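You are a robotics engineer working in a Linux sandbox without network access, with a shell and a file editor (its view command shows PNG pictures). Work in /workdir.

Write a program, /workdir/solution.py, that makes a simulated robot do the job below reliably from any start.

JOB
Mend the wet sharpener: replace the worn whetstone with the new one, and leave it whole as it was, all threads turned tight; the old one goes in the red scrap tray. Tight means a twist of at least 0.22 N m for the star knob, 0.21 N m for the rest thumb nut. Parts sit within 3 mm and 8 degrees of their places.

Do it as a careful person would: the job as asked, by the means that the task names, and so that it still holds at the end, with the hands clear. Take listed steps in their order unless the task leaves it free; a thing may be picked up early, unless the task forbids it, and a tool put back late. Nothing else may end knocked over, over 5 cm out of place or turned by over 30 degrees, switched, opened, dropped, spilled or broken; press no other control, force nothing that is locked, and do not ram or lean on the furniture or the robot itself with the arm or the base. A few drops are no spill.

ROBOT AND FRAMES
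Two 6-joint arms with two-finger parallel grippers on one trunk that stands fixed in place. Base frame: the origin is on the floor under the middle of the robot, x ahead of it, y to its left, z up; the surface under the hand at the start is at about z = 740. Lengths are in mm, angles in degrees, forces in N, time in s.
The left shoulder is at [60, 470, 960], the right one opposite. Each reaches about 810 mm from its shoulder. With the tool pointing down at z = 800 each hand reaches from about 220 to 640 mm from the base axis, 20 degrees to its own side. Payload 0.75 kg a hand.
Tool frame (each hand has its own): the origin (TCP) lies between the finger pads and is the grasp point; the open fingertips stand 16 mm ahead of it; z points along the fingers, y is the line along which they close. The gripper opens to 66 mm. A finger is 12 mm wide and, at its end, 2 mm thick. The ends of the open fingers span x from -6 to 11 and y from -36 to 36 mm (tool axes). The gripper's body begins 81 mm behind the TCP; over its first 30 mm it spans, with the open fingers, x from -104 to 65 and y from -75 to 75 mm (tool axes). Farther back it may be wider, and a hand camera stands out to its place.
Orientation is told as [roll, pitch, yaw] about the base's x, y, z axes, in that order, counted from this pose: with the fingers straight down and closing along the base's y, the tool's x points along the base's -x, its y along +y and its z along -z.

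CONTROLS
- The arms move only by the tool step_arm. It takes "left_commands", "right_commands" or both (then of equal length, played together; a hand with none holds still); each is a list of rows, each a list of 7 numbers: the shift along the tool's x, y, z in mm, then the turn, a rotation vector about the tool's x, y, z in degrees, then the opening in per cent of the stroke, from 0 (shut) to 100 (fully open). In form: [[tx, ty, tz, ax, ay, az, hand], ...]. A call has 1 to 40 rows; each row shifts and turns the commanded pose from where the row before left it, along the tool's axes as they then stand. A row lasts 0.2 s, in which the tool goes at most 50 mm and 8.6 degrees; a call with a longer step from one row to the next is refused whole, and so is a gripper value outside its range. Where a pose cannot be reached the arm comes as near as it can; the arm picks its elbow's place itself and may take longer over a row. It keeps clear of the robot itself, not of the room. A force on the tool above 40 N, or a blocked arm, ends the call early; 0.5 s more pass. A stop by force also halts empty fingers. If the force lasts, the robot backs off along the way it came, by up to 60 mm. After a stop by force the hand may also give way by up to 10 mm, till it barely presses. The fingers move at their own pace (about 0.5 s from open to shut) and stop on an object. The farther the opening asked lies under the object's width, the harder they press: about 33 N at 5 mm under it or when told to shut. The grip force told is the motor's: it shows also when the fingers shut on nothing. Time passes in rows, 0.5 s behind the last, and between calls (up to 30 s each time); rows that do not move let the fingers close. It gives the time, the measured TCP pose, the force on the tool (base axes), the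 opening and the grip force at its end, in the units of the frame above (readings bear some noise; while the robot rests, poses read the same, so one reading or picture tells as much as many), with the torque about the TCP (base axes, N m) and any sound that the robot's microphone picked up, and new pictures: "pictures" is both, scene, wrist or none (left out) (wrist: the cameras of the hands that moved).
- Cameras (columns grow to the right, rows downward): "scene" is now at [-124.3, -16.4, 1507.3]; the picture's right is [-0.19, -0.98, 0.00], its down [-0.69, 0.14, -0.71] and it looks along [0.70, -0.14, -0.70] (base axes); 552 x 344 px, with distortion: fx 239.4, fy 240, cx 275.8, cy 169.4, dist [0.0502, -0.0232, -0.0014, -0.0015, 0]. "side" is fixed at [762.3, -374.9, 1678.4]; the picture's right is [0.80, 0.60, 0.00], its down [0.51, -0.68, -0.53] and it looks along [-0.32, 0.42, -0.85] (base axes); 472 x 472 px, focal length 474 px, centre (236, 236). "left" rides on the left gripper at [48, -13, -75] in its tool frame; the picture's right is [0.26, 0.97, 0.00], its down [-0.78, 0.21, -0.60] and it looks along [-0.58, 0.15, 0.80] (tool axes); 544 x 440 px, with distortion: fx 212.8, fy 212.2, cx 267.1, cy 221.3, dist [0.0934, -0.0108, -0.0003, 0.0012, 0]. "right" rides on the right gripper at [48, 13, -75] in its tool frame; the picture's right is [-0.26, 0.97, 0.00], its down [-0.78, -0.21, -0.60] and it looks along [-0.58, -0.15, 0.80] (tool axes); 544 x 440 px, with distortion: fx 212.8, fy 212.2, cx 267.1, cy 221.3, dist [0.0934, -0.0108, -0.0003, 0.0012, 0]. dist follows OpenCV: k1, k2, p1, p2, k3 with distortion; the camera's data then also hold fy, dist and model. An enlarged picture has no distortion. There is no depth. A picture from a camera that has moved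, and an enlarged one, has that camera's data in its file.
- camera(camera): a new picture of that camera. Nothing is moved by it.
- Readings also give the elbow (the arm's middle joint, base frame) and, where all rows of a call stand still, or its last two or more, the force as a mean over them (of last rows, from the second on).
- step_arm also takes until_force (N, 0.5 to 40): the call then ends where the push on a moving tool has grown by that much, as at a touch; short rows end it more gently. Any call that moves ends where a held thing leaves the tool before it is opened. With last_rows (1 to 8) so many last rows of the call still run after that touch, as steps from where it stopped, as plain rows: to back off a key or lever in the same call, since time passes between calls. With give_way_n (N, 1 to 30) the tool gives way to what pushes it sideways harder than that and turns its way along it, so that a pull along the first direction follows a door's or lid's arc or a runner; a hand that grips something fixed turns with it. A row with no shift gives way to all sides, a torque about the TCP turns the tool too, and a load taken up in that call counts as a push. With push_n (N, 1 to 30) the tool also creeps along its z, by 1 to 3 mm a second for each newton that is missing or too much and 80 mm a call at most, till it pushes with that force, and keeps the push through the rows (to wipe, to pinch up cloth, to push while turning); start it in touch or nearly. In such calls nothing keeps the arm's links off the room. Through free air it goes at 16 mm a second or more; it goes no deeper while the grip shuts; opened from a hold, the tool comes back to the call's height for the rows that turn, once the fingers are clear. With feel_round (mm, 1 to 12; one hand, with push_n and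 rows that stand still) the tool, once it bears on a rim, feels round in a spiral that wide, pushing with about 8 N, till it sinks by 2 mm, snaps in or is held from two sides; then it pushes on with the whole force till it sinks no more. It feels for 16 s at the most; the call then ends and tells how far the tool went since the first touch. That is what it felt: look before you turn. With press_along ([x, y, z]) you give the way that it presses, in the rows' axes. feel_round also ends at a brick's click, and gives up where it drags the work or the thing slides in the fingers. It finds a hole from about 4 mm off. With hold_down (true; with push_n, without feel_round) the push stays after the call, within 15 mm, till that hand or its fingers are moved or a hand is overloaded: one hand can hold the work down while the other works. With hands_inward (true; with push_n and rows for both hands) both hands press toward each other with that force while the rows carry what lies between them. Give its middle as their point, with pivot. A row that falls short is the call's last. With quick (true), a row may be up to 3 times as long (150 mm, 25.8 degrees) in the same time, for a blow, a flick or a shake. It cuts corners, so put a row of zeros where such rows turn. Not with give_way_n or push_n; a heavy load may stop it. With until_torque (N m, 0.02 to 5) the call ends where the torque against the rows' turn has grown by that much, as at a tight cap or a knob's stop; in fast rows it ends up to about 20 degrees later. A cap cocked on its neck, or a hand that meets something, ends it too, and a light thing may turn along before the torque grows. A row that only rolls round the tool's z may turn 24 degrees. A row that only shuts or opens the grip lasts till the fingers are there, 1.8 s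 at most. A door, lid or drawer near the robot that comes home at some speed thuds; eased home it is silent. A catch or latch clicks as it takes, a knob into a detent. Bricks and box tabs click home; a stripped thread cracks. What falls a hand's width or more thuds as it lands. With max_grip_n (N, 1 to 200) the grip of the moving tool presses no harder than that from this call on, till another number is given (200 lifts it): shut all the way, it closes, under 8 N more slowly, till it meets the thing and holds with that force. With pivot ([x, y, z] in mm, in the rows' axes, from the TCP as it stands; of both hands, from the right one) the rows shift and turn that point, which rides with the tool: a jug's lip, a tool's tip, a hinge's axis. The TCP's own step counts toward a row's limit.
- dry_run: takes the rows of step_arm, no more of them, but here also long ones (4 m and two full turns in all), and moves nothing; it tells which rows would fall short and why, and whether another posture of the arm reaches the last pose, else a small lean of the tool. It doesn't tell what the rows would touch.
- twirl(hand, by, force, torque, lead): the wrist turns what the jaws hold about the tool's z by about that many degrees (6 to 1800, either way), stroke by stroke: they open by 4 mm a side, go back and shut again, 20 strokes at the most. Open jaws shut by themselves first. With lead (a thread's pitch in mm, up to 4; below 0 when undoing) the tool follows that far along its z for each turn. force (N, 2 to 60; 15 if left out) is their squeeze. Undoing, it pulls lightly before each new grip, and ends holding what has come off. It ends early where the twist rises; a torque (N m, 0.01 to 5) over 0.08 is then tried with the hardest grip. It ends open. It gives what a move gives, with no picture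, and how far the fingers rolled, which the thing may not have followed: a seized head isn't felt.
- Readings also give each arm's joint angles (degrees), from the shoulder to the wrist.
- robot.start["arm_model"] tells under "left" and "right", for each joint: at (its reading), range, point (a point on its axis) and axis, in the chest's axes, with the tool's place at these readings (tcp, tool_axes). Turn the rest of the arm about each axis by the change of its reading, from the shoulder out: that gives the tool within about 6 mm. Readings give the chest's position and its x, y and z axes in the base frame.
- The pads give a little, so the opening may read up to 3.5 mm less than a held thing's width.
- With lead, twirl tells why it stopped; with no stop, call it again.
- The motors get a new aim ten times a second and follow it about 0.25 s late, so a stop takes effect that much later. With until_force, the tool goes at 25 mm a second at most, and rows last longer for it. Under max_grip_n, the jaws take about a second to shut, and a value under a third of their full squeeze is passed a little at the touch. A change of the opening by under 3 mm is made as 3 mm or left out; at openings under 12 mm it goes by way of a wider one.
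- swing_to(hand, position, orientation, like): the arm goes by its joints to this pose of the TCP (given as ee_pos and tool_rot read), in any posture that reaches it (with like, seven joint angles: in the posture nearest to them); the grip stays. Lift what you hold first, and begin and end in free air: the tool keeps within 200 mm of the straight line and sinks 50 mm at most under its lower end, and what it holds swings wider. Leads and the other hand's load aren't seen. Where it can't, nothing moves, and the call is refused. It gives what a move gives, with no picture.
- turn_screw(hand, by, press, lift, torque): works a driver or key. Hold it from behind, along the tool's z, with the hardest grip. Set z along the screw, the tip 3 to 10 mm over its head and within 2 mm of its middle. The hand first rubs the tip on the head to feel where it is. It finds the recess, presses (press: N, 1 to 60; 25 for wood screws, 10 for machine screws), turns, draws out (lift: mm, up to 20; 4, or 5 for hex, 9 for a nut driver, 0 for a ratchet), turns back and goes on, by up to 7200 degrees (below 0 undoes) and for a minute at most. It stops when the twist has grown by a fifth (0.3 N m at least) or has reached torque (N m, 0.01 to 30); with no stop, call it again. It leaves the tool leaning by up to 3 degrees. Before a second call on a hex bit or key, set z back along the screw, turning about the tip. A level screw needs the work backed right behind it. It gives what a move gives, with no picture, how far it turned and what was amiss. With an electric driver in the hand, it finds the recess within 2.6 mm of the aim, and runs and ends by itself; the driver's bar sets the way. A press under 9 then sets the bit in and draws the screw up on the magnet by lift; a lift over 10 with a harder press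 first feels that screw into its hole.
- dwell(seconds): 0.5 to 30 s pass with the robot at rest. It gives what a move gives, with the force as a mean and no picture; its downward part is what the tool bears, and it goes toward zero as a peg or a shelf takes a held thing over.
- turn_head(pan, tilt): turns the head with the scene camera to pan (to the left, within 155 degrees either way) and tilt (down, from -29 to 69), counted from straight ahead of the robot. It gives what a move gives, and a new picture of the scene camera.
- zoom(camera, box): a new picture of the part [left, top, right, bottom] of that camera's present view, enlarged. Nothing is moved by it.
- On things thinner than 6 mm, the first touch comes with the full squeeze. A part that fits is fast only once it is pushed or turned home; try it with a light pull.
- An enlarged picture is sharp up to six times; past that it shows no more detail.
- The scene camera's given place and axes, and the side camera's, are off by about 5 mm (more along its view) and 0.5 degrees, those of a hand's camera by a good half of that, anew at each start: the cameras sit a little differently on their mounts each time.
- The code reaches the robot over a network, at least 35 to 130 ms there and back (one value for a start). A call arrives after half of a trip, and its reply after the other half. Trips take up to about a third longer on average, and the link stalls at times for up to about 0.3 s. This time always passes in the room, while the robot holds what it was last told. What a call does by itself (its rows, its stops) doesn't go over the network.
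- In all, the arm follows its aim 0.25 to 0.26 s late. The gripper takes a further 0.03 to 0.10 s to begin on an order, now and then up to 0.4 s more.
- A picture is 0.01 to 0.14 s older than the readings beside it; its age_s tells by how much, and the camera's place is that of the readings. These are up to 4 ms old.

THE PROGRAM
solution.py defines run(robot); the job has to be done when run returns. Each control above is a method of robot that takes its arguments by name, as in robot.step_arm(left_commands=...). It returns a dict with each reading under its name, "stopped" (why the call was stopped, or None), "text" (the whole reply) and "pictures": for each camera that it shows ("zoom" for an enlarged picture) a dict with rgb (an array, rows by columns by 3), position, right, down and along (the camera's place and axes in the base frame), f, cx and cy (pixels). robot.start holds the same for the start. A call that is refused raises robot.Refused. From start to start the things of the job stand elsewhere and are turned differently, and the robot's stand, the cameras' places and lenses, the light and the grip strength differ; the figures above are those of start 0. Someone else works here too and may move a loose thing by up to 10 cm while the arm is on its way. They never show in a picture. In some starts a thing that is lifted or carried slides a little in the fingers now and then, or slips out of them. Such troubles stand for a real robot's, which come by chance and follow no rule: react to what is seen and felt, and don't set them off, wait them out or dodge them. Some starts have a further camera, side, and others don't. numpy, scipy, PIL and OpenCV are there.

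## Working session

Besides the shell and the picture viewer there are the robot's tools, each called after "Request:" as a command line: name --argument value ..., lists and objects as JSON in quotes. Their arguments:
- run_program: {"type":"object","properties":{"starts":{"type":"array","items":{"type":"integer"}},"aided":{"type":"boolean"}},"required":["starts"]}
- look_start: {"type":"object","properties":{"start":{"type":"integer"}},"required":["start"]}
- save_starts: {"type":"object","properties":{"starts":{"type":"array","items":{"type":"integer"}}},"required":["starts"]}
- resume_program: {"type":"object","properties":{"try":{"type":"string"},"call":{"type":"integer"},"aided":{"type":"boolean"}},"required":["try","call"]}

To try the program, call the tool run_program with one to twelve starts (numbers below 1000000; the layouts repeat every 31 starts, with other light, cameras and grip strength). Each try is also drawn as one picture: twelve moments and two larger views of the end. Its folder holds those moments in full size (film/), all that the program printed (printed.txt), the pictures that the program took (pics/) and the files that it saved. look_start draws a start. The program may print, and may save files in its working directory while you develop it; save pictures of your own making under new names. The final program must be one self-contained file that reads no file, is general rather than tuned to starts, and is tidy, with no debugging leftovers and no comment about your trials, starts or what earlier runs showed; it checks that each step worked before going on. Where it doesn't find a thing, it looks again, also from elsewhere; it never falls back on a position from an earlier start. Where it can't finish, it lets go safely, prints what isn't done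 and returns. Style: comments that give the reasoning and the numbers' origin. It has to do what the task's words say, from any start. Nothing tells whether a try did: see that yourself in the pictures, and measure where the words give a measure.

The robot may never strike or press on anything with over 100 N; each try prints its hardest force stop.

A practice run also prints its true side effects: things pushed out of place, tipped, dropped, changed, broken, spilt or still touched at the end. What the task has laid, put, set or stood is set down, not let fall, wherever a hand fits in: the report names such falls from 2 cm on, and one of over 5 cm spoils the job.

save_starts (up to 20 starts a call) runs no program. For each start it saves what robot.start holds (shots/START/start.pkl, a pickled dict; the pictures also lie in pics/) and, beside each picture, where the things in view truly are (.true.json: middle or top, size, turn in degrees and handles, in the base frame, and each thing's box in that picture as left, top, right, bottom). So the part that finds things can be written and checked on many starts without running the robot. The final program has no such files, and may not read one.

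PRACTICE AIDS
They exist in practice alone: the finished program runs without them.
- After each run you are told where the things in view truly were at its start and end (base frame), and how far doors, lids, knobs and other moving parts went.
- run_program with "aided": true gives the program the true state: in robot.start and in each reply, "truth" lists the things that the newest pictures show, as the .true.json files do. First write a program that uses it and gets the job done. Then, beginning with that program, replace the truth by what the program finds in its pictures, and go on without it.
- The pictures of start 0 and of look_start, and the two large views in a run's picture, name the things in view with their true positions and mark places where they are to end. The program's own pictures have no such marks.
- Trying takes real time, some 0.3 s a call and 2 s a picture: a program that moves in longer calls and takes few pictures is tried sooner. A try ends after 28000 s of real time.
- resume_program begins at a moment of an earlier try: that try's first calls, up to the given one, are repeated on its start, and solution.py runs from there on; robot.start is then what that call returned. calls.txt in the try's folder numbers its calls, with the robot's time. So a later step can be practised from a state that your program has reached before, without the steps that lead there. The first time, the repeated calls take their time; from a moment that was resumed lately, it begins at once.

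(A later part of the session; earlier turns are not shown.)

```bash
cd /workdir; cat src/3_*.py src/4_*.py
```

```text
# --------------------------------------------------------------------------------------- vision

# move: the rigid correction of the bodies; share, count: the edge points that found an edge in
# the picture; covariance: of the correction.
Match = namedtuple("Match", "move share count covariance")


class View:
    """A picture with its camera. told is the camera's pose in the base frame as the robot gives
    it; pose is the best knowledge of it."""

    def __init__(self, picture):
        # The power lifts the shadows, in which the hand's own work mostly lies.
        rgb = (np.ascontiguousarray(picture["rgb"], np.float32) / 255) ** 0.7
        self.lab = cv2.cvtColor(cv2.GaussianBlur(rgb, (0, 0), 0.7), cv2.COLOR_RGB2Lab)
        self.size = np.array(rgb.shape[1::-1])
        self.focal = np.array([picture["f"], picture.get("fy", picture["f"])])
        self.centre = np.array([picture["cx"], picture["cy"]]) - 0.5    # counts from pixel middles
        self.distortion = picture.get("dist", np.zeros(5))
        u, _, v = np.linalg.svd(np.transpose([picture[k] for k in ("right", "down", "along")]))
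        self.pose = self.told = frame(u @ v, picture["position"])

    @property
    def eye(self):
        return self.pose[:3, 3]

    def pixel_size(self, point):
        return length(point - self.eye) / self.focal[0]

    def project(self, points):
        local = (points - self.eye) @ self.pose[:3, :3]
        depth = np.maximum(local[..., 2], 1e-3)
        x, y = local[..., 0] / depth, local[..., 1] / depth
        square = np.minimum(x * x + y * y, 4.0)     # the lens polynomial folds back farther out
        k1, k2, p1, p2, k3 = self.distortion
        radial = 1 + square * (k1 + square * (k2 + square * k3))
        u = x * radial + 2 * p1 * x * y + p2 * (square + 2 * x * x)
        v = y * radial + 2 * p2 * x * y + p1 * (square + 2 * y * y)
        return np.stack([u, v], -1) * self.focal + self.centre

    def shows(self, points):
        pixels = self.project(points)
        ahead = unit(points - self.eye) @ self.pose[:3, 2] > 0.45
        return ahead & ((pixels > 3) & (pixels < self.size - 4)).all(-1)

    def coloured(self, points, colour):
        """For each row of points, the share that shows the colour."""
        lab = sample(self.lab, self.project(points))
        return ((colour.low < lab) & (lab < colour.high)).all(-1).mean(-1)

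    def gradients(self, blur):
        """The colour step across and down the picture, scaled to the height of a sharp edge."""
        lab = cv2.GaussianBlur(self.lab, (0, 0), blur)
        return [cv2.Sobel(lab, -1, *order) / 8 * 2.5 * blur for order in ((1, 0), (0, 1))]


def hidden(eye, points, bodies, grow, short):
    """Which points lie behind the bodies, were these larger by grow. The last stretch (short) of
    each line of sight is left out, so that a thing doesn't hide what it merely touches."""
    sights = points - eye - short * unit(points - eye)
    result = np.zeros(len(points), bool)
    for body in bodies:
        local_eye, local_sights = apply(inverse(body.pose), eye), sights @ body.pose[:3, :3]
        for shape in body.shapes:
            result |= shape.hides(local_eye, local_sights, grow)
    return result


class Outline:
    """Points on the edges that the bodies show to a camera, some pixels (spacing) apart, each
    with its tone and with the outward normal of its edge in the picture. With others given, it
    holds only the points that are in the picture and not behind those."""

    def __init__(self, view, bodies, others=None, spacing=4.0):
        rows = [np.zeros((0, 12))]
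        for body in bodies:
            eye, R = apply(inverse(body.pose), view.eye), body.pose[:3, :3]
            for shape in body.shapes:
                step = spacing * view.pixel_size(apply(body.pose, shape.middle))
                rows += [np.hstack([apply(body.pose, e[:, :3]), e[:, 3:6] @ R.T, e[:, 6:9] @ R.T,
                                    e[:, 9:]]) for e in shape.edges(eye, step)]
        rows = np.vstack(rows)
        if others is not None:
            rows = rows[view.shows(rows[:, :3])]
            rows = rows[~hidden(view.eye, rows[:, :3], others, 0.7, 5)]
        rows = rows[~hidden(view.eye, rows[:, :3], bodies, -0.25, 0.3)]
        self.points, along, outward, self.tones = np.split(rows, 4, axis=1)
        self.pixels = view.project(self.points)
        self.tangents = unit(view.project(self.points + 0.1 * along) - self.pixels)
        normals = self.tangents[:, ::-1] * (1, -1)
        outward = view.project(self.points + 0.1 * outward) - self.pixels
        self.normals = normals * np.where((outward * normals).sum(1) < 0, -1, 1)[:, None]

    def contrast(self, steps):
        """How well the colour steps from outside to inside agree with the points' tones."""
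        toned = np.maximum((steps * self.tones).sum(-1), 0)
        return np.where(self.tones.any(1), toned, length(steps))

    def nearby_edges(self, view, reach):
        """The four strongest edges within reach (pixels) of each point: their distance along the
        normal, and a weight that is a half for a step of 6 in Lab. Steps under 2.5 are grain."""
        distances = np.arange(-reach - 2, reach + 2.1, 0.5)
        line = self.pixels + distances[:, None, None] * self.normals
        colours = np.mean([sample(view.lab, line + aside * self.tangents)
                           for aside in (-1.2, 0, 1.2)], 0)
        profile = self.contrast(colours[:-4] - colours[4:]).T
        before, middle, after = profile[:, :-2], profile[:, 1:-1], profile[:, 2:]
        height = np.where((middle > before) & (middle >= after) & (middle > 2.5), middle, 0)
        bend = np.minimum(before - 2 * middle + after, -1e-6)
        peak = np.where(height > 0, distances[3:-3] + 0.25 * (before - after) / bend, 0)
        best = np.argsort(-height, 1)[:, :4]
        peak, height = np.take_along_axis(peak, best, 1), np.take_along_axis(height, best, 1)
        return peak, height / (height + 6)

    def sway(self, view, pivot):
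        """How far each point moves along its normal per mm of shift and per degree of turn."""
        shifts = np.transpose([((view.project(self.points + 0.01 * axis) - self.pixels)
                                * self.normals).sum(1) / 0.01 for axis in np.eye(3)])
        return np.hstack([shifts, np.radians(np.cross(self.points - pivot, shifts))])

    def scores(self, view, gradients, placings):
        """For each placing of all the points: how well the picture's edges run through them."""
        right, below = (sample(g, view.project(placings), cv2.BORDER_CONSTANT) for g in gradients)
        across = -right * self.normals[:, :1] - below * self.normals[:, 1:]
        along = length(right * self.tangents[:, :1] + below * self.tangents[:, 1:])
        # An edge of any tone is met by chance more often, so it counts half.
        strength = self.contrast(across) * np.where(self.tones.any(1), 1, 0.5)
        strength = np.maximum(strength - along, 0)
        # Edges that run alike say the same, so each direction counts as much as any other.
        weights = 1 / (np.abs(self.normals @ self.normals.T) ** 16).sum(1)
        return strength / (strength + 8) @ weights / weights.sum()


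def sample(image, pixels, border=cv2.BORDER_REPLICATE):
    pixels = np.clip(pixels, -9, 9999).astype(np.float32)
    return cv2.remap(image, pixels[..., 0], pixels[..., 1], cv2.INTER_LINEAR, borderMode=border)


def match(view, bodies, others, pivot, covariance, reaches, move=np.eye(4)):
    """Move the bodies, as far as the covariance (of shift and turn about the pivot) makes likely,
    so that their outline lies on the picture's edges. Each point pulls toward the edges near it,
    ever more narrowly, so that shadows and strange edges lose their hold."""
    # Blur and glints make a thing look larger or smaller by half a pixel or so. This is a seventh
    # unknown, so that it isn't taken for distance.
    prior = np.linalg.inv(block_diag(covariance, 0.5 ** 2))
    for reach in reaches:
        outline = Outline(view, [body.moved(move) for body in bodies], others)
        if len(outline.points) < 8:
            return Match(np.eye(4), 0, 0, covariance)
        distances, weights = outline.nearby_edges(view, reach)
        sway = np.column_stack([outline.sway(view, apply(move, pivot)), np.ones(len(weights))])
        change, pull_home = np.zeros(7), -prior[:, :6] @ offset(move, np.eye(4), pivot)
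        for width in np.geomspace(reach / 2, 0.7, 7):
            near = weights * np.exp(-0.5 * ((distances - (sway @ change)[:, None]) / width) ** 2)
            # 0.15 stands for "none of these edges"; neighbours err alike, so four count as one.
            near /= (near.sum(1, keepdims=True) + 0.15) * 4 * width ** 2
            information = sway.T * near.sum(1) @ sway + prior
            change = np.linalg.solve(information, sway.T @ (near * distances).sum(1) + pull_home)
        move = shifted(move, change[:6], apply(move, pivot))
    found = ((np.abs(distances - (sway @ change)[:, None]) < 1.2) & (weights > 0)).any(1)
    return Match(move, found.mean(), found.sum(), np.linalg.inv(information)[:6, :6])


def best_moves(view, bodies, others, moves, blur):
    """Of the given rigid moves, the eight that lay the bodies' outline best on the picture, best
    first. Moves that lay it within 7 pixels of a better one lead to the same match."""
    outline = Outline(view, bodies, others, spacing=6)
    if len(moves) == 1 or not len(outline.points):
        return [np.eye(4)]
    moves, best = np.array(moves), []
    placings = outline.points @ moves[:, :3, :3].transpose(0, 2, 1) + moves[:, None, :3, 3]
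    scores, pixels = outline.scores(view, view.gradients(blur), placings), view.project(placings)
    while len(best) < 8 and scores.max() >= 0:
        best.append(moves[scores.argmax()])
        scores[length(pixels - pixels[scores.argmax()]).max(1) < 7] = -1
    return best


def fit(view, body, others, moves, covariance, reaches=(6, 3)):
    """The body's pose and its match, starting from the best of the given moves. A later start
    has to end better than an earlier one by more points than chance would give it."""
    found = None
    for start in best_moves(view, [body], others, moves, 1.5):
        trial = match(view, [body], others, body.pose[:3, 3], covariance, reaches, start)
        if found is None or trial.count > found.count + 3:
            found = trial
    return found.move @ body.pose, found


def aim_camera(view, bodies, others, span, covariance):
    """Correct the view's pose by bodies whose places are known. The camera may be turned by up
    to span degrees from where it is believed to point."""
    if span:
        sweep = spaced(-span, span, span / 7)
        turns = lattice(sweep, sweep, sweep[3:-3:2]) @ view.pose[:3, :3].T
        moves = [shifted(np.eye(4), np.r_[ORIGIN, vector], view.eye) for vector in turns]
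        view.pose = inverse(best_moves(view, bodies, others, moves, 2.2)[0]) @ view.pose
    found = match(view, bodies, others, view.eye, covariance, (8, 4, 3) if span else (6, 3))
    view.pose = inverse(found.move) @ view.pose
    return found


def likely_poses(view, shapes, centre, span, turns, sift=lambda turned, places: places):
    """The best few poses for the shapes within span (in x and y) of the centre, best first. They
    lie as in one of the turns; sift tells at which of the places, and how high, they could."""
    pixel, gradients, found = view.pixel_size(centre), view.gradients(1.4), []
    # The outline changes with the line of sight, so the area is split in tiles of 60 pixels.
    tiles = np.ceil(np.multiply(span, (2, 2)) / (60 * pixel))
    half = span / tiles
    shifts = lattice(*(spaced(-h, h, 2.5 * pixel) for h in half), [0])
    for tile in lattice(*((2 * np.arange(n) + 1 - n) * h for n, h in zip(tiles, half)), [0]):
        here = []
        for turned in turns if view.shows(centre + tile + shifts).any() else ():
            places = sift(turned, centre + tile + shifts)
            if not len(places):
                continue
            middle = np.median(places, 0)
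            outline = Outline(view, [Body(shapes, at(*middle) @ turned)], spacing=5)
            scores = outline.scores(view, gradients, outline.points + (places - middle)[:, None])
            here.append((-scores.max(), at(*places[scores.argmax()]) @ turned))
        found += sorted(here, key=first)[:3]        # so that one busy spot doesn't crowd out all
    return [pose for _, pose in sorted(found, key=first)[:15]]
# ---------------------------------------------------------------------------------------- model
# The sizes are those of the sharpener, its parts and the gripper, as measured in pictures.

TABLE = -12                             # the board is 12 thick
BOARD_HEIGHT = 740 - TABLE              # over the floor; the table's height is given as 740
DECK = 75                               # the top of the green housing
MIDDLE = np.array([30.0, 0, DECK])      # of the housing; edges to match crowd round it
POSTS = ((-47, 95), (-47, -95))

SHARPENER = Body([
    Block((-120, 180), (-390, 390), (TABLE, 0), tone=DARK, show="top"),                 # board
    Block((-100, 150), (-120, 120), (4, DECK), soft=8, tone=GREEN, show="top side"),    # housing
    Round(80, (DECK, 91), bore=75.5, tone=BLACK_ON_GREEN, show="far side foot"),        # trough
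    Block((83, 145), (-31, 31), (DECK, 114.6), show="top side crease"),         # feeder's socket
    Round(22.5, (DECK, 91.4)),                                      # boss that centres the stone
    *(Round(11, (DECK, 113), post, tone=DARK, show="side") for post in POSTS),
    *(Round(4, (113, 136), post) for post in POSTS),                            # threaded studs
    *(Spot(2.75, 137, BRIGHT, post) for post in POSTS)])
SPINDLE_TOP = 134
SPINDLE = Body([Round(5, (91, SPINDLE_TOP - 1)), Spot(3, SPINDLE_TOP, BRIGHT)])
# The leaflet leans back behind the board; these steps enclose it.
LEAFLET = Body([Block((205 + 20 * k, 400), (-260, 260), (TABLE, 50 + 48 * k)) for k in range(5)])

TIPS = 16.2                             # how far the fingertips stand ahead of the TCP
PADS = np.array([2, 0, TIPS - 5])       # the middle of the pads' last 10 mm


def finger_pair(gap, corners):
    """Both fingers' corners in the tool's frame, from one finger's with y counted from its pad."""
    return [(np.array(corners) + (0, gap / 2, 0)) * (1, sign, 1) for sign in (-1, 1)]


def finger_ends(gap):
    """The fingers' last 47 mm, with the three edges of each that the hand's camera sees sharply."""
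    corners = [(7.9, -0.2, 15.2), (-1.5, -0.2, 15.2), (-18, 4.3, -31.7), (7.9, 2.85, 15.2),
               (13.7, 14.7, -12.9), (-1.5, 2.85, 15.2), (21.3, 4.3, -31.7), (17.6, 22.6, -31.7),
               (-18, 22.6, -31.7)]
    return Body([Hull(c, (c[0:2], c[1:3], c[3:5])) for c in finger_pair(gap, corners)])


# Sections through a finger, from its tip to the gripper's body: z, and the ranges of x and y.
FINGER = ((TIPS, (-2, 8), (0, 3)), (-32, (-19, 22), (4.7, 23)), (-50, (-25, 27), (6.5, 28)),
          (-81, (-25, 27), (9.5, 32)))
FINGER_SECTIONS = np.array([lattice(np.linspace(*x, 6), y, [z]) for z, x, y in FINGER])
# The gripper's body as the robot's description gives it, then the camera's mount and the wrist.
GRIPPER = np.vstack([lattice(spaced(-104, 65, 13), spaced(-75, 75, 13), [-81]),
                     lattice((-104, 70), spaced(-75, 75, 13), (-96, -111, -130, -150)),
                     lattice((-55, 0, 55), (-55, 0, 55), (-180, -210, -240))])


def fingers(gap):
    return Body([Hull(c) for c in finger_pair(gap, FINGER_SECTIONS.reshape(-1, 3))])


def hand_points(gap):
    """Points all over the hand, in the tool's frame."""
    edges = np.linspace(FINGER_SECTIONS[:-1], FINGER_SECTIONS[1:], 7).reshape(-1, 3)
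    return np.vstack([GRIPPER, *finger_pair(gap, edges)])


def grips(tips, pitches, yaws=(0,), asides=(0,)):
    """Tool poses in a part's frame, with the fingertips that high over the part's base and the
    gap's middle that far aside from its axis. Pitch gives a hand more reach."""
    return [at(yaw=yaw) @ down((0, aside, tips + 5), 0, pitch) @ frame(place=-PADS)
            for yaw in yaws for pitch in pitches for aside in asides]


def turning_grips(tips, flipped_tips):
    """Grips for a toppled part. The gripper's body clears the board while the hand leans by up to
    50 degrees to its camera's side, or 40 to the other: one grip gives a quarter turn."""
    return (grips(tips, (-90, -50, -40, 40, 50, 90), (0, 180))
            + grips(flipped_tips, (-140, -130, 130, 140, 180), (0, 180)))


ON_ITS_SIDE, UPSIDE_DOWN = -90 * EY, 180 * EY

# A range in Lab, wide enough for shade and the cameras' casts, and the least share of a part that
# shows it. Brass mirrors much of what is round it.
Colour = namedtuple("Colour", "low high share")
BLACKISH = Colour((0, -8, -12), (56, 8, 10), 0.8)
GREY_OR_BLUE = Colour((12, -10, -60), (101, 14, 14), 0.4)
YELLOWISH = Colour((10, -16, 14), (101, 14, 90), 0.25)
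REDDISH = Colour((20, 7, 8), (101, 70, 60), 0.35)


class Part(Body):
    """A loose thing; its frame lies in the middle of its base.

    period: the turn after which it looks the same, 0 if it is round
    seat: its pose on the whole sharpener
    entry: how far over the seat its base is clear of the spindle, studs or socket
    width, opening: the gap of the fingers when they hold it, and when they come down round it
    stand: where it is best laid aside, on the left; mirrored for the right hand
    tight: the twist that the job asks for its thread
    falls: the turns by which it may come to lie leaning or toppled after a fall
    turning: its grips for when it has toppled
    """

    def __init__(self, name, shapes, colour, period=0, seat=None, entry=0, grips=(), width=0,
                 opening=0, weight=0, stand=None, tight=None, falls=(), turning=()):
        super().__init__(shapes, seat)
        self.name, self.colour, self.period = name, colour, period
        self.seat, self.entry = seat, entry
        self.grips, self.width, self.opening, self.weight = grips, width, opening, weight
        self.stand, self.tight, self.turning = stand, tight, turning
        self.spins = [at(yaw=yaw) for yaw in range(0, 360, period or 15)]
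        self.height = max(shape.top for shape in shapes)
        self.middle = self.height / 2 * EZ
        ground = lattice(*2 * [spaced(-111, 111, 2)], [0])
        self.points = np.vstack([ground[shape.covers(ground)] + z * EZ
                                 for shape in shapes for z in (shape.bottom, shape.top)])
        self.radius = length(self.points[:, :2]).max()
        inner = np.vstack([ground[shape.covers(ground)] + (shape.bottom + shape.top) / 2 * EZ
                           for shape in shapes])
        self.core = inner[np.random.default_rng(0).choice(len(inner), 30, replace=False)]
        self.lies = [self.lying(turn(fall)) for fall in (ORIGIN, *falls)]
        self.untouched, self.threaded, self.fallen = seat is not None, tight is not None, False

    def alike(self, pose):
        """The poses in which the part looks as in this one, all at no price."""
        return [(0, pose @ spin) for spin in self.spins]

    def lying(self, R):
        """The pose in which the part, so turned, lies on level ground round the origin."""
        return frame(R, (*-(R @ self.middle)[:2], -(self.points @ R[2]).min()))

    def lie_at(self, pose):
        """The way of lying, and the spin about the part's axis, that come nearest to the pose."""
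        return max(product(self.lies, self.spins),
                   key=lambda pair: pose[2, :3] @ np.dot(*pair)[2, :3])

    def levelled(self, pose):
        """The pose, turned exactly into the nearest way of lying."""
        lie = np.dot(*self.lie_at(pose))
        return upright(pose @ inverse(lie)) @ lie

    def next_lie(self, lie):
        """A quarter turn nearer to upright."""
        return self.lying(turn(ON_ITS_SIDE)) if lie[2, 2] < -0.5 else np.eye(4)

    def lowest(self, pose):
        return pose[2, 3] + (self.points @ pose[2, :3]).min()

    def sunk(self, pose, relief):
        """How far the part would reach into the ground in that pose."""
        return max(0, relief.under(apply(pose, self.points)).min() - self.lowest(pose))

    def sits(self, place):
        """Whether the part is at a place that bears it: if it is seen lower, the match errs."""
        miss = offset(self.pose, place)
        return (length(np.maximum(miss[:3], (-np.inf, -np.inf, 0))) < 2.8 and tilt(self.pose) < 4
                and not toppled(self.pose) and (self.period < 360 or abs(miss[5]) < 6))

    def guided(self, pose):
        """How far the part has to rise from that pose to be clear of its spindle or socket."""
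        if self.seat is None or length((pose - self.seat)[:2, 3]) > 15:
            return 0
        return max(0, self.entry + self.seat[2, 3] - self.lowest(pose))


def make_feeder():
    shapes = [Block((-25, 25), (-25, 25), (0, 64.2), soft=4, show="top side"),
              Round(16.5, (64.2, 72.3), tone=BLUE, show="far side foot"),
              Block((-62, -22), (-2.8, 2.8), (22, 27.6), soft=2.7, tone=BLUE, show="top foot"),
              Block((-69, -60), (-3, 3), (12, 26))]
    # The fingertips stay above the spout, so the feeder can be taken by either pair of faces.
    faces = (0, 90, 180, 270)
    return Part("drip feeder", shapes, GREY_OR_BLUE, 360, at(114, 0, 103), entry=11.6,
                grips=grips(39, range(-40, 41, 8), faces), width=48.9, opening=64, weight=1.6,
                stand=(-102, 362), falls=[90 * axis for axis in (EX, -EX, EY)],
                turning=grips(39, (-90, -50, -40, 40, 50, 90), faces))


def make_nut(side, post, stand):
    shapes = [Round(13.6, (5.3, 16), tone=BRASS, show="far side foot"),
              Round(13, (15, 16), bore=4.2, show="bore"),       # anything may show through the bore
              Round(7, (0, 5.3), bore=4.8, show="base floor side")]
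    return Part(side + " thumb nut", shapes, YELLOWISH, 0, at(*post, 121), entry=16,
                grips=grips(5, spaced(-12, 12, 6)), width=27.5, opening=44, weight=0.5,
                stand=stand, tight=0.21, falls=[ON_ITS_SIDE, UPSIDE_DOWN],
                turning=turning_grips(5.5, 0.5))


def make_rest():
    shapes = [Block((-12.7, 12.7), (-109.6, 109.6), (0, 8), tone=BRIGHT, show="top foot"),
              Block((-3, 3), (-60, 60), (8, 19.5), show="top crease"),
              *(Spot(4.7, 8, DARK, (0, y)) for _, y in POSTS)]
    # Held a little off its middle, the rib's near end shows in the hand's camera.
    ribs = [grip @ at(x=9) for grip in grips(9.5, (0,), (90, 270))]
    return Part("tool rest", shapes, GREY_OR_BLUE, 360, at(-47, 0, 113), entry=24,
                grips=ribs, width=5.4, opening=20, weight=1.6, stand=(-48, 275),
                falls=[sign * fall for sign in (1, -1) for fall in (10 * EX, 22 * EX, 40 * EY)])


def make_knob():
    shapes = [Star(16.3, 1.87, (9.75, 21), ANY), Round(9, (0, 9.75), show="base side")]
    # One pad lies on a lobe, the other across the hollow opposite. On its hub and two lobes it
    # leans by 45 degrees, and against other things by any angle.
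    return Part("star knob", shapes, BLACKISH, 72, at(0, 0, 119, -18), entry=15,
                grips=grips(6, spaced(-12, 12, 6), (90, 270)), width=32.4, opening=52, weight=0.3,
                stand=(100, 80), tight=0.22, turning=turning_grips(6.5, 5.5),
                falls=[-angle * EY for angle in (22, 45, 90, 135, 180)])


def make_flange():
    shapes = [Round(28.8, (0, 4), tone=BRIGHT, show="far foot"),
              Round(12.7, (4, 14), bore=6.05, show="top bore")]
    return Part("stone flange", shapes, GREY_OR_BLUE, 0, at(0, 0, 105), entry=29,
                grips=grips(5.5, spaced(-14, 14, 7)), width=25.1, opening=42, weight=0.7,
                stand=(-96, 184), falls=[18 * EY])


def make_stone(name, shapes, colour):
    # A stone is wider than the gripper and is taken by its wall. The hand leans so that the inner
    # finger passes beside the spindle; at more than 32 degrees the stone would droop.
    return Part(name, shapes, colour, 0, at(0, 0, 85), entry=6.4, width=39.5, opening=47,
                grips=grips(9.5, (24, 32), asides=(-45, 45)), weight=4.5, stand=(-45, 200),
                falls=[12 * EY, 26 * EY])


def make_worn_stone():
    grooves = map(Spot, (35.4, 38.5, 42, 47.9, 53, 56.9), 6 * [20], 3 * (BRIGHT, DARK))
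    shapes = [Round(64.7, (0, 20), bore=25, show="top"), *grooves]
    return make_stone("worn stone", shapes, GREY_OR_BLUE)


def make_new_stone():
    shapes = [Round(64.7, (0, 20), bore=25, tone=ORANGE, show="top side foot bore floor")]
    stone = make_stone("new stone", shapes, REDDISH)
    stone.pose, stone.untouched = None, False
    return stone


BATTENS = Round(78, (0, 12))            # encloses the two on which the new stone waits
TRAY_FLOOR = 4


def make_tray():
    shapes = [Block((-93, 93), (-93, 93), (0, TRAY_FLOOR)),
              Block((-93, 93), (-93, 93), (0, 22), 3.7, 6, RED, "top")]
    return Part("scrap tray", shapes, REDDISH, 90)
```

```bash
cd /workdir; cat src/5_*.py src/6_*.py
```

```text
# ----------------------------------------------------------------------------------------- arms

class Linkage:
    """An arm's geometry in the base frame; the sizes are those of robot.start["arm_model"].
    With all six joints at zero the arm stands straight up."""

    LINKS = np.array([ORIGIN, (59.55, 0, 300), 300 * EZ, ORIGIN, ORIGIN, 199.74 * EZ])
    UPPER_ARM, FOREARM, HAND = length(LINKS[[1, 2, 5]])
    CRANK = np.degrees(np.arctan2(LINKS[1, 0], LINKS[1, 2]))
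    # The joints' ranges, less the postures round a straight wrist, in which it cannot steer.
    LOW, HIGH = np.array([(-175, -104, 2, -140, 14, -175), (175, 70, 178, 140, 126, 175)])

    def __init__(self, sign, chest):
        self.sign, self.shoulder = sign, np.add(chest, (60, 470 * sign, 0))
        self.axes = np.array([-sign * EZ, EY, EY, -sign * EZ, EY, -sign * EZ])
        # Here, ahead of its shoulder, the hand neither hides the board nor hinders the other.
        self.idle = self.joints(down(self.shoulder + (200, 70 * sign, 80)))

    def frames(self, q):
        T = frame(place=self.shoulder)
        for angle, axis, link in zip(q, self.axes, self.LINKS):
            yield T
            R = turn(angle * axis)
            T = T @ frame(R, R @ link)
        yield T

    def pose(self, q):
        return list(self.frames(q))[-1]

    def slope(self, q, point=ORIGIN):
        """The shift of a point of the tool, and its turn, per degree of each joint."""
        *joints, tool = self.frames(q)
        axes = np.array([T[:3, :3] @ axis for T, axis in zip(joints, self.axes)])
        arms = apply(tool, point) - np.array(joints)[:, :3, 3]
        return np.hstack([np.radians(np.cross(axes, arms)), axes]).T

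    def levers(self, q, point=ORIGIN):
        """The lever (m) with which a weight at that point bears on each joint."""
        return -np.degrees(self.slope(q, point)[2]) / 1000

    def wrist(self, tool):
        """The wrist's middle as seen from the shoulder."""
        return tool[:3, 3] - self.HAND * tool[:3, 2] - self.shoulder

    def joints(self, tool):
        """The joint angles for a pose, with the elbow up."""
        wrist, a, b = self.wrist(tool), self.UPPER_ARM, self.FOREARM
        bend = np.arccos(np.clip((wrist @ wrist - a * a - b * b) / (2 * a * b), -1, 1))
        lift = (np.arctan2(wrist[2], length(wrist[:2]))
                + np.arctan2(b * np.sin(bend), a + b * np.cos(bend)))
        shoulder, elbow = 90 - np.degrees(lift) - self.CRANK, np.degrees(bend) + self.CRANK
        R = (turn(heading(wrist) * EZ) @ turn((shoulder + elbow) * EY)).T @ tool[:3, :3]
        swing, forearm, roll = (-self.sign * heading(v)
                                for v in (wrist, R[:, 2], (-R[2, 0], R[2, 1])))
        flexion = np.degrees(np.arccos(np.clip(R[2, 2], -1, 1)))
        return np.array([swing, shoulder, elbow, forearm, flexion, roll])


class Drive:
    """Moves an arm's joints to given angles.

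    A soft joint with friction stays put while its command lies within some play of it, and is
    dragged along beyond that. So a command runs ahead of its joint by the play, and above it by
    the droop under the arm's weight and the load. What this leaves over is learnt as it goes.
    """

    # In degrees, and degrees per m of lever; from how the readings follow small steps.
    PLAY = np.array([0.28, 0.16, 0.28, 0.16, 0.13, 0.27])
    PLAY_PER_LEVER = np.array([0, 1.1, 0.46, 0, 0, 0])
    DROOP_PER_LEVER = np.array([0, 2.7, 0.48, 5.2, 3.6, 0])
    STIFFNESS = np.array([3, 3, 2.8, 1, 1.5, 0.5])      # N m per degree
    JITTER = 0.5        # each new command lands about this far (mm) from where it is sent
    STROKE = 66

    def __init__(self, robot, side):
        self.robot, self.side = robot, side
        self.arm = Linkage(1 if side == "left" else -1, robot.start["chest position"])
        self.opening, self.weight, self.load_point = self.STROKE, 0, ORIGIN
        self.bias, self.extra_play = np.zeros(6), np.zeros(6)
        self.read(robot.start)
        self.restart()

    def read(self, reply):
        self.reply, self.gap = reply, reply[self.side + "_finger_gap"]
        roll, pitch, yaw = reply[self.side + "_tool_rot"]
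        tool = frame(turn(yaw * EZ) @ turn(pitch * EY) @ turn(roll * EX) @ DOWN,
                     reply[self.side + "_ee_pos"])
        # Joints and pose are both rounded to 0.1; each is the sharper in other directions.
        q = np.delete(reply[self.side + "_joint angles"], 2)
        self.q, _ = kalman(q, np.eye(6), self.arm.slope(q), offset(tool, self.arm.pose(q)),
                           variances(3 * [2], 3 * [1]))
        self.twist = tool[:3, 2] @ reply[self.side + "_ft_torque"]

    def restart(self):
        """At the start and after a stop the command is not told; it must be about the one that
        keeps the arm where it is. Its error is a rigid move about where it stands now."""
        self.command = self.aim(self.q, 0)
        self.anchor = self.command[:3, 3]
        self.doubt = variances(3 * [3], 3 * [0.4], 6 * [0.12], 6 * [0.07])

    def play(self, q):
        return self.PLAY + self.PLAY_PER_LEVER * np.abs(self.arm.levers(q)) + self.extra_play

    def aim(self, q, way):
        """The command that leaves the joints at q when they come this way (1, -1, or 0: idle)."""
        droop = (self.DROOP_PER_LEVER * self.arm.levers(q)
                 + self.weight * self.arm.levers(q, self.load_point) / self.STIFFNESS)
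        return self.arm.pose(q - droop - self.bias + way * self.play(q))

    def row(self, shift=ORIGIN, spin=ORIGIN):
        self.command = self.command @ frame(turn(spin), shift)
        return [*map(float, shift), *map(float, spin), 100 * self.opening / self.STROKE]

    def rows_to(self, aim):
        """Rows to that command, within a row's limits of 50 mm and 8.6 degrees."""
        count = int((length(offset(aim, self.command).reshape(2, 3)) / (49, 8.5)).max()) + 1
        for left in range(count, 0, -1):
            step = inverse(self.command) @ aim
            yield self.row(step[:3, 3] / left, turn_vector(step[:3, :3]) / left)

    def run(self, rows, **options):
        """Play the rows. Returns why the robot stopped early, if it did."""
        for k in range(0, len(rows), 40):
            self.read(self.robot.step_arm(**{self.side + "_commands": rows[k:k + 40]}, **options))
            if self.reply["stopped"] or "out of reach" in self.reply["text"]:
                self.restart()
                return self.reply["stopped"] or "out of reach"

    def follow(self, path, free=True, **options):
        """Go through the joint angles of the path, about a row each. Only a move through free
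        air tells anything about the arm itself."""
        start, q, way, rows = self.q, self.q, np.zeros(6), []
        for goal in path:
            moving = np.abs(goal - q) > 0.04        # less is lost in the readings' rounding
            q, way = np.where(moving, goal, q), np.where(moving, np.sign(goal - q), way)
            rows += self.rows_to(self.aim(q, way))
        stopped = self.run(rows, **options)
        if stopped:
            raise Trouble(stopped)
        if free:
            self.learn(q, way, np.abs(q - start))

    def learn(self, expected, way, distance):
        """Share the joints' miss out among the command's error, their bias and their play."""
        miss, slipped = self.q - expected, (way == 0) & (np.abs(self.q - expected) > 0.12)
        way = np.where(slipped, np.sign(miss), way)
        miss += slipped * way * self.play(expected)
        rigid = np.eye(6)
        rigid[:3, 3:] = np.radians(np.cross(np.eye(3), self.command[:3, 3] - self.anchor)).T
        gearing = np.linalg.pinv(self.arm.slope(expected), 1e-4)
        slope = np.hstack([gearing @ rigid, np.eye(6), -np.diag(way)])
        # The straighter the arm, the farther its joints turn for the command's jitter.
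        scatter = np.hypot(0.1, self.JITTER * length(gearing[:, :3]))
        # The bias wanders with the posture, and a miss far beyond the usual means it has jumped.
        jump = np.maximum(np.abs(miss) - 3 * scatter, 0)
        self.doubt += variances(np.zeros(6), 0.02 + 0.004 * np.minimum(distance, 25) + jump / 2,
                                6 * [0.01])
        noise = variances(np.where(way == 0, 99, scatter))
        change, self.doubt = kalman(np.zeros(18), self.doubt, slope, miss, noise)
        self.command = shifted(self.command, change[:6], self.anchor)
        # Larger misses than these come from touching something, not from the joints.
        self.bias = np.clip(self.bias + change[6:12], -1.5, 1.5)
        self.extra_play = np.clip(self.extra_play + change[12:], -0.12, 0.4)

    def relax(self, **options):
        """Put the commands in the middle of the play, where the joints hold best."""
        self.follow([self.q], free=False, **options)

    def picture(self):
        self.relax(pictures="wrist")
        return self.reply["pictures"][self.side]

    def bear(self, weight, point=ORIGIN):
        self.weight, self.load_point = weight, point
        self.relax()

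    def set_jaws(self, opening):
        self.opening = opening
        self.run([self.row()])

    def roll(self, angle, step=24, **options):
        """Turn the last joint alone, clockwise as seen from behind the tool."""
        count = int(np.ceil(abs(angle) / step))
        return self.run([self.row(spin=angle / count * EZ) for _ in range(count)], **options)
class Hand:
    """An arm that moves in the sharpener's frame, calibrated by its own camera.

    The calibration has 18 numbers: the errors of the six joint readings, of the camera's mount
    (shift and turn) and of the sharpener's place before the robot (shift and turn).
    """

    REACH = 593         # from shoulder to wrist; at 606 the arm is straight and cannot steer
    EASY = 575          # farther out, each row's jitter lets the hand bob by several mm

    def __init__(self, robot, side, bench):
        self.drive, self.bench = Drive(robot, side), bench
        self.arm = self.drive.arm
        self.mount = inverse(self.arm.pose(self.drive.q)) @ View(robot.start["pictures"][side]).told
        self.errors = np.zeros(18)
        self.doubt = variances(3 * [1], 3 * [2], 3 * [3], 3 * [0.5], 3 * [10], 0.2, 0.2, 1)
        self.knows_fingers = self.calibrated = False
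        # The part in the hand, and its pose in the tool's frame: as gripped, and as last seen.
        self.held = self.gripped = self.inhand = None

    # ---- where the hand is

    def base(self, errors):
        return shifted(self.bench.robot_base, errors[12:], ORIGIN)

    def pose_at(self, q, errors):
        return self.base(errors) @ self.arm.pose(q + errors[:6])

    def eye(self, errors):
        return shifted(self.mount, errors[6:12], self.mount[:3, 3])

    def camera(self, errors):
        return self.pose_at(self.drive.q, errors) @ self.eye(errors)

    @property
    def tool(self):
        return self.pose_at(self.drive.q, self.errors)

    @property
    def point(self):
        """The point of the tool that has to be exact: a held part's base, else the pads."""
        return self.inhand[:3, 3] if self.held else PADS

    def joints(self, tool):
        q = self.arm.joints(inverse(self.base(self.errors)) @ tool) - self.errors[:6]
        return (q + 180) % 360 - 180

    def wrist(self, tool):
        return self.arm.wrist(inverse(self.base(self.errors)) @ tool)

    def within_reach(self, tool):
        """The pose, leaned toward the shoulder by as much as the arm needs to get there. Each
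        degree gives 3.5 mm. Threads bear about 3 degrees, so from 2 on the arm stretches too."""
        axis = self.bench.robot_base[:3, :3] @ unit(np.cross(self.wrist(tool), EZ))
        pivot = apply(tool, self.point)
        reach = self.REACH + np.clip(0.7 * (length(self.wrist(tool)) - self.REACH - 7), 0, 7)
        for _ in range(60):
            excess = length(self.wrist(tool)) - reach
            if excess < 0.05:
                break
            tool = shifted(tool, np.r_[ORIGIN, axis * min(excess / 3.5, 3)], pivot)
        return tool

    def strain(self, tool, part, rise, reliefs):
        """How awkward it is to hold the part with the tool there and to lift it by rise; infinite
        if that is out of reach, or if the hand would come too near to something."""
        slack = 3 if self.held else 0       # a grip never comes out quite as it was planned
        stretch = length(self.wrist(up(tool, rise)))
        radius = length((self.wrist(tool) + self.arm.shoulder)[:2])
        # A lean makes up for 12 mm of reach; near the base's axis the wrist would meet the trunk.
        if stretch > self.REACH + 12 + slack or radius < 250:
            return np.inf
        tool = self.within_reach(tool) if stretch > self.REACH else tool
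        q, points = self.joints(tool), apply(up(tool, slack), hand_points(part.opening))
        blocked, *near = (relief.clearance(points) < 0 for relief in reliefs)
        if blocked or np.minimum(q - self.arm.LOW, self.arm.HIGH - q).min() < 8 - slack:
            return np.inf
        # The camera looks along the tool's -x, and had best face the sharpener.
        averted = 1 + unit(tool[:2, 0]) @ unit((MIDDLE - tool[:3, 3])[:2])
        cramped = max(0, 260 - length(self.wrist(tool)[:2])) / 15
        # A finger in a stone's bore cannot keep far from the spindle, but should miss it.
        grazing = 8 - length(points[points[:, 2] < SPINDLE_TOP + slack, :2]).min(initial=8)
        return (tilt(tool) / 10 + 1.2 * averted + 3 * sum(near) + cramped + abs(q[5]) / 200
                + max(0, stretch - 550) / 20 + max(0, stretch - self.REACH) + grazing / 3)

    # ---- looking

    def riders(self):
        """The fingers and what they hold."""
        held = [Body(self.held.shapes, self.inhand)] if self.held else []
        return [body.moved(self.tool) for body in [fingers(self.drive.gap), *held]]

    def learn(self, predict, seen, noise):
        """Correct the calibration by a pose that was seen; predict gives it for any errors."""
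        before = self.errors
        for _ in range(2):
            expected = predict(self.errors)
            slope = np.transpose([offset(predict(self.errors + 0.01 * e), expected) / 0.01
                                  for e in np.eye(18)])
            self.errors, doubt = kalman(before, self.doubt, slope, offset(seen, expected)
                                        + slope @ (self.errors - before), noise)
        self.doubt = doubt

    def see_fingers(self, view):
        """The fingertips fix the camera's place on the gripper."""
        view.pose = self.eye(self.errors)
        # Glints show edges within the black fingers that could be taken for their outline.
        view.lab[..., 0] = np.maximum(view.lab[..., 0], 22)
        shifts = [frame(place=p) for p in lattice(*3 * [spaced(-12, 12, 1.5)])]
        pose, found = fit(view, finger_ends(self.drive.gap), [], shifts,
                          variances(3 * [3], 3 * [0.02]))
        if found.share > 0.7:
            def pads(camera):
                return frame(place=apply(inverse(camera), PADS))
            self.learn(lambda errors: pads(self.eye(errors)), pads(inverse(pose) @ view.pose),
                       variances(0.2, 0.2, 0.3, 3 * [1]))
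            self.knows_fingers = True

    def look(self):
        """Take a picture, and calibrate the hand by what it shows of the sharpener."""
        picture = self.drive.picture()
        if not self.knows_fingers and not self.held:
            self.see_fingers(View(picture))
        view = View(picture)
        # The errors change a little with the posture.
        self.doubt += variances(6 * [0.03], np.zeros(6), 3 * [0.2], ORIGIN)
        view.pose = self.camera(self.errors)
        landmarks = self.bench.landmarks()
        others = self.riders() + [p for p in self.bench.lying(self.held) if p not in landmarks]
        if self.calibrated:
            found = aim_camera(view, landmarks, others, 0, variances(3 * [3], 3 * [1]))
        else:
            found = aim_camera(view, landmarks, others, 7, variances(3 * [8], 3 * [2]))
        if found.share > 0.55 and found.count > 60:
            self.learn(self.camera, view.pose, found.covariance + variances(3 * [0.15], 3 * [0.04]))
            self.calibrated = True
        view.pose = self.camera(self.errors)
        return view

    def see_held(self, view):
        """Find how the part sits in the fingers. One picture tells its distance badly, so it is
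        taken to be where it was gripped, unless it has clearly slid down or swivelled."""
        if not self.holds():
            raise Trouble(f"the {self.held.name} has slipped out of the fingers")
        tool, axes = self.tool, np.kron(np.eye(2), self.tool[:3, :3])
        body = Body(self.held.shapes, tool @ self.gripped)
        firm = axes @ variances(0.7, 0.4, 0.7, 0.7, 1, 2 if self.held.tight else 1) @ axes.T

        def trial(changes, covariance):
            moves = [shifted(np.eye(4), change, apply(tool, PADS)) for change in changes]
            return fit(view, body, self.riders()[:1], moves, covariance)

        pose, found = trial(lattice([0], [0], spaced(-9, 1.5, 1.5), [0], [0], [0]),
                            firm + variances(0, 0, 4, ORIGIN))
        if found.share < 0.55:
            changes = lattice(spaced(-6, 6, 1.5), [0], spaced(-3, 9, 1.5), [0],
                              spaced(-12, 12, 4), [0])
            other, loose = trial(changes @ axes.T, axes @ variances(4, 1, 5, 2, 8, 3) @ axes.T)
            if loose.share > 0.75:
                pose, found = other, loose
        if found.share < 0.45:      # it may not stand out against a shadow
            return
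        if (length(offset(pose, body.pose).reshape(2, 3)) > (3, 4)).any():
            self.gripped = inverse(tool) @ pose
        else:
            pose, _ = trial([np.zeros(6)], firm)
        self.inhand = inverse(tool) @ pose

    # ---- moving

    def straight(self, start, goal, step):
        """Joint angles along a straight line, eased at both ends; step is the top speed per row."""
        change, pivot = offset(goal, start, self.point), apply(start, self.point)
        count = max(length(change[:3]) / step, length(change[3:]) / 6)
        return [self.joints(self.within_reach(shifted(start, share * change, pivot)))
                for share in eased(count)]

    def move(self, goal, step=12, free=True):
        self.drive.follow(self.straight(self.tool, goal, step), free)

    def miss(self, goal):
        return offset(self.within_reach(goal), self.tool, self.point)

    def settle(self, goal, tolerance):
        """Go to a pose in free air, and correct till the point is that near to its place."""
        far = 0
        for _ in range(8):
            miss = self.miss(goal)
            # Height and lean matter less, and a stretched arm cannot keep them any better.
            if length(miss[:2]) < tolerance and abs(miss[2]) < 2.2 and length(miss[3:]) < 1.2:
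                return
            far = far + 1 if length(miss[:3]) > 5 else 0
            if far > 4:
                raise Trouble("something holds the hand back")
            self.move(goal, step=6)

    def slide(self, line, start, end, step):
        """Take the tool from one height over a pose to another, where something may guide or
        stop its load. Tells whether it kept up; 3.5 mm of lag press with about 10 N."""
        for goal in (up(line, height) for height in spaced(start, end, step)[1:]):
            for _ in range(3):      # jitter alone can leave it behind, but not time after time
                self.move(goal, step=3, free=False)
                if np.sign(end - start) * self.miss(goal)[2] < 3.5:
                    break
            else:
                return False
        return True

    def travel(self, goal):
        """Go up, across and straight down to the goal, as low as clears everything."""
        start, relief = self.tool, self.bench.relief(self.held, 14, [SPINDLE])
        points = hand_points(self.drive.gap if self.held else Drive.STROKE)
        if self.held:
            points = np.vstack([points, apply(self.inhand, self.held.points)])
        for level in np.arange(min(start[2, 3], goal[2, 3]), 400, 10):
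            here, there = (up(T, max(0, level - T[2, 3])) for T in (start, goal))
            a, b = (self.joints(self.within_reach(T)) for T in (here, there))
            count = max(length(there[:3, 3] - here[:3, 3]) / 40, np.abs(b - a)[3:].max() / 8)
            across = [a + share * (b - a) for share in eased(count)]
            if all(relief.clearance(apply(self.pose_at(q, self.errors), points)) > 12
                   for q in across):
                self.drive.follow(self.straight(start, here, 25) + across)
                if there[2, 3] > goal[2, 3]:
                    self.move(goal, step=20)
                return
        raise GiveUp("there is no free way for the hand")

    def withdraw(self):
        self.travel(self.pose_at(self.arm.idle, self.errors))

    # ---- holding

    def shut_on(self, part):
        self.drive.set_jaws(0)
        if abs(self.drive.gap - part.width) > 3.5:
            self.drive.set_jaws(part.opening)
            raise Trouble(f"the fingers missed the {part.name}")

    def take(self, part, grip):
        self.shut_on(part)
        self.gripped = self.inhand = inverse(self.tool) @ part.pose
        self.gripped[1, 3] = inverse(grip)[1, 3]        # the pads have centred it
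        self.held, part.untouched, part.fallen = part, False, False
        self.drive.bear(part.weight, apply(self.inhand, part.middle))

    def holds(self):
        return self.held and abs(self.drive.gap - self.held.width) < 5

    def let_go(self):
        """Leave the weight to what is under the part, so that the arm doesn't spring, and open."""
        part, self.held = self.held, None
        part.pose = self.tool @ self.inhand
        self.drive.bear(0)
        self.drive.set_jaws(part.opening)
```

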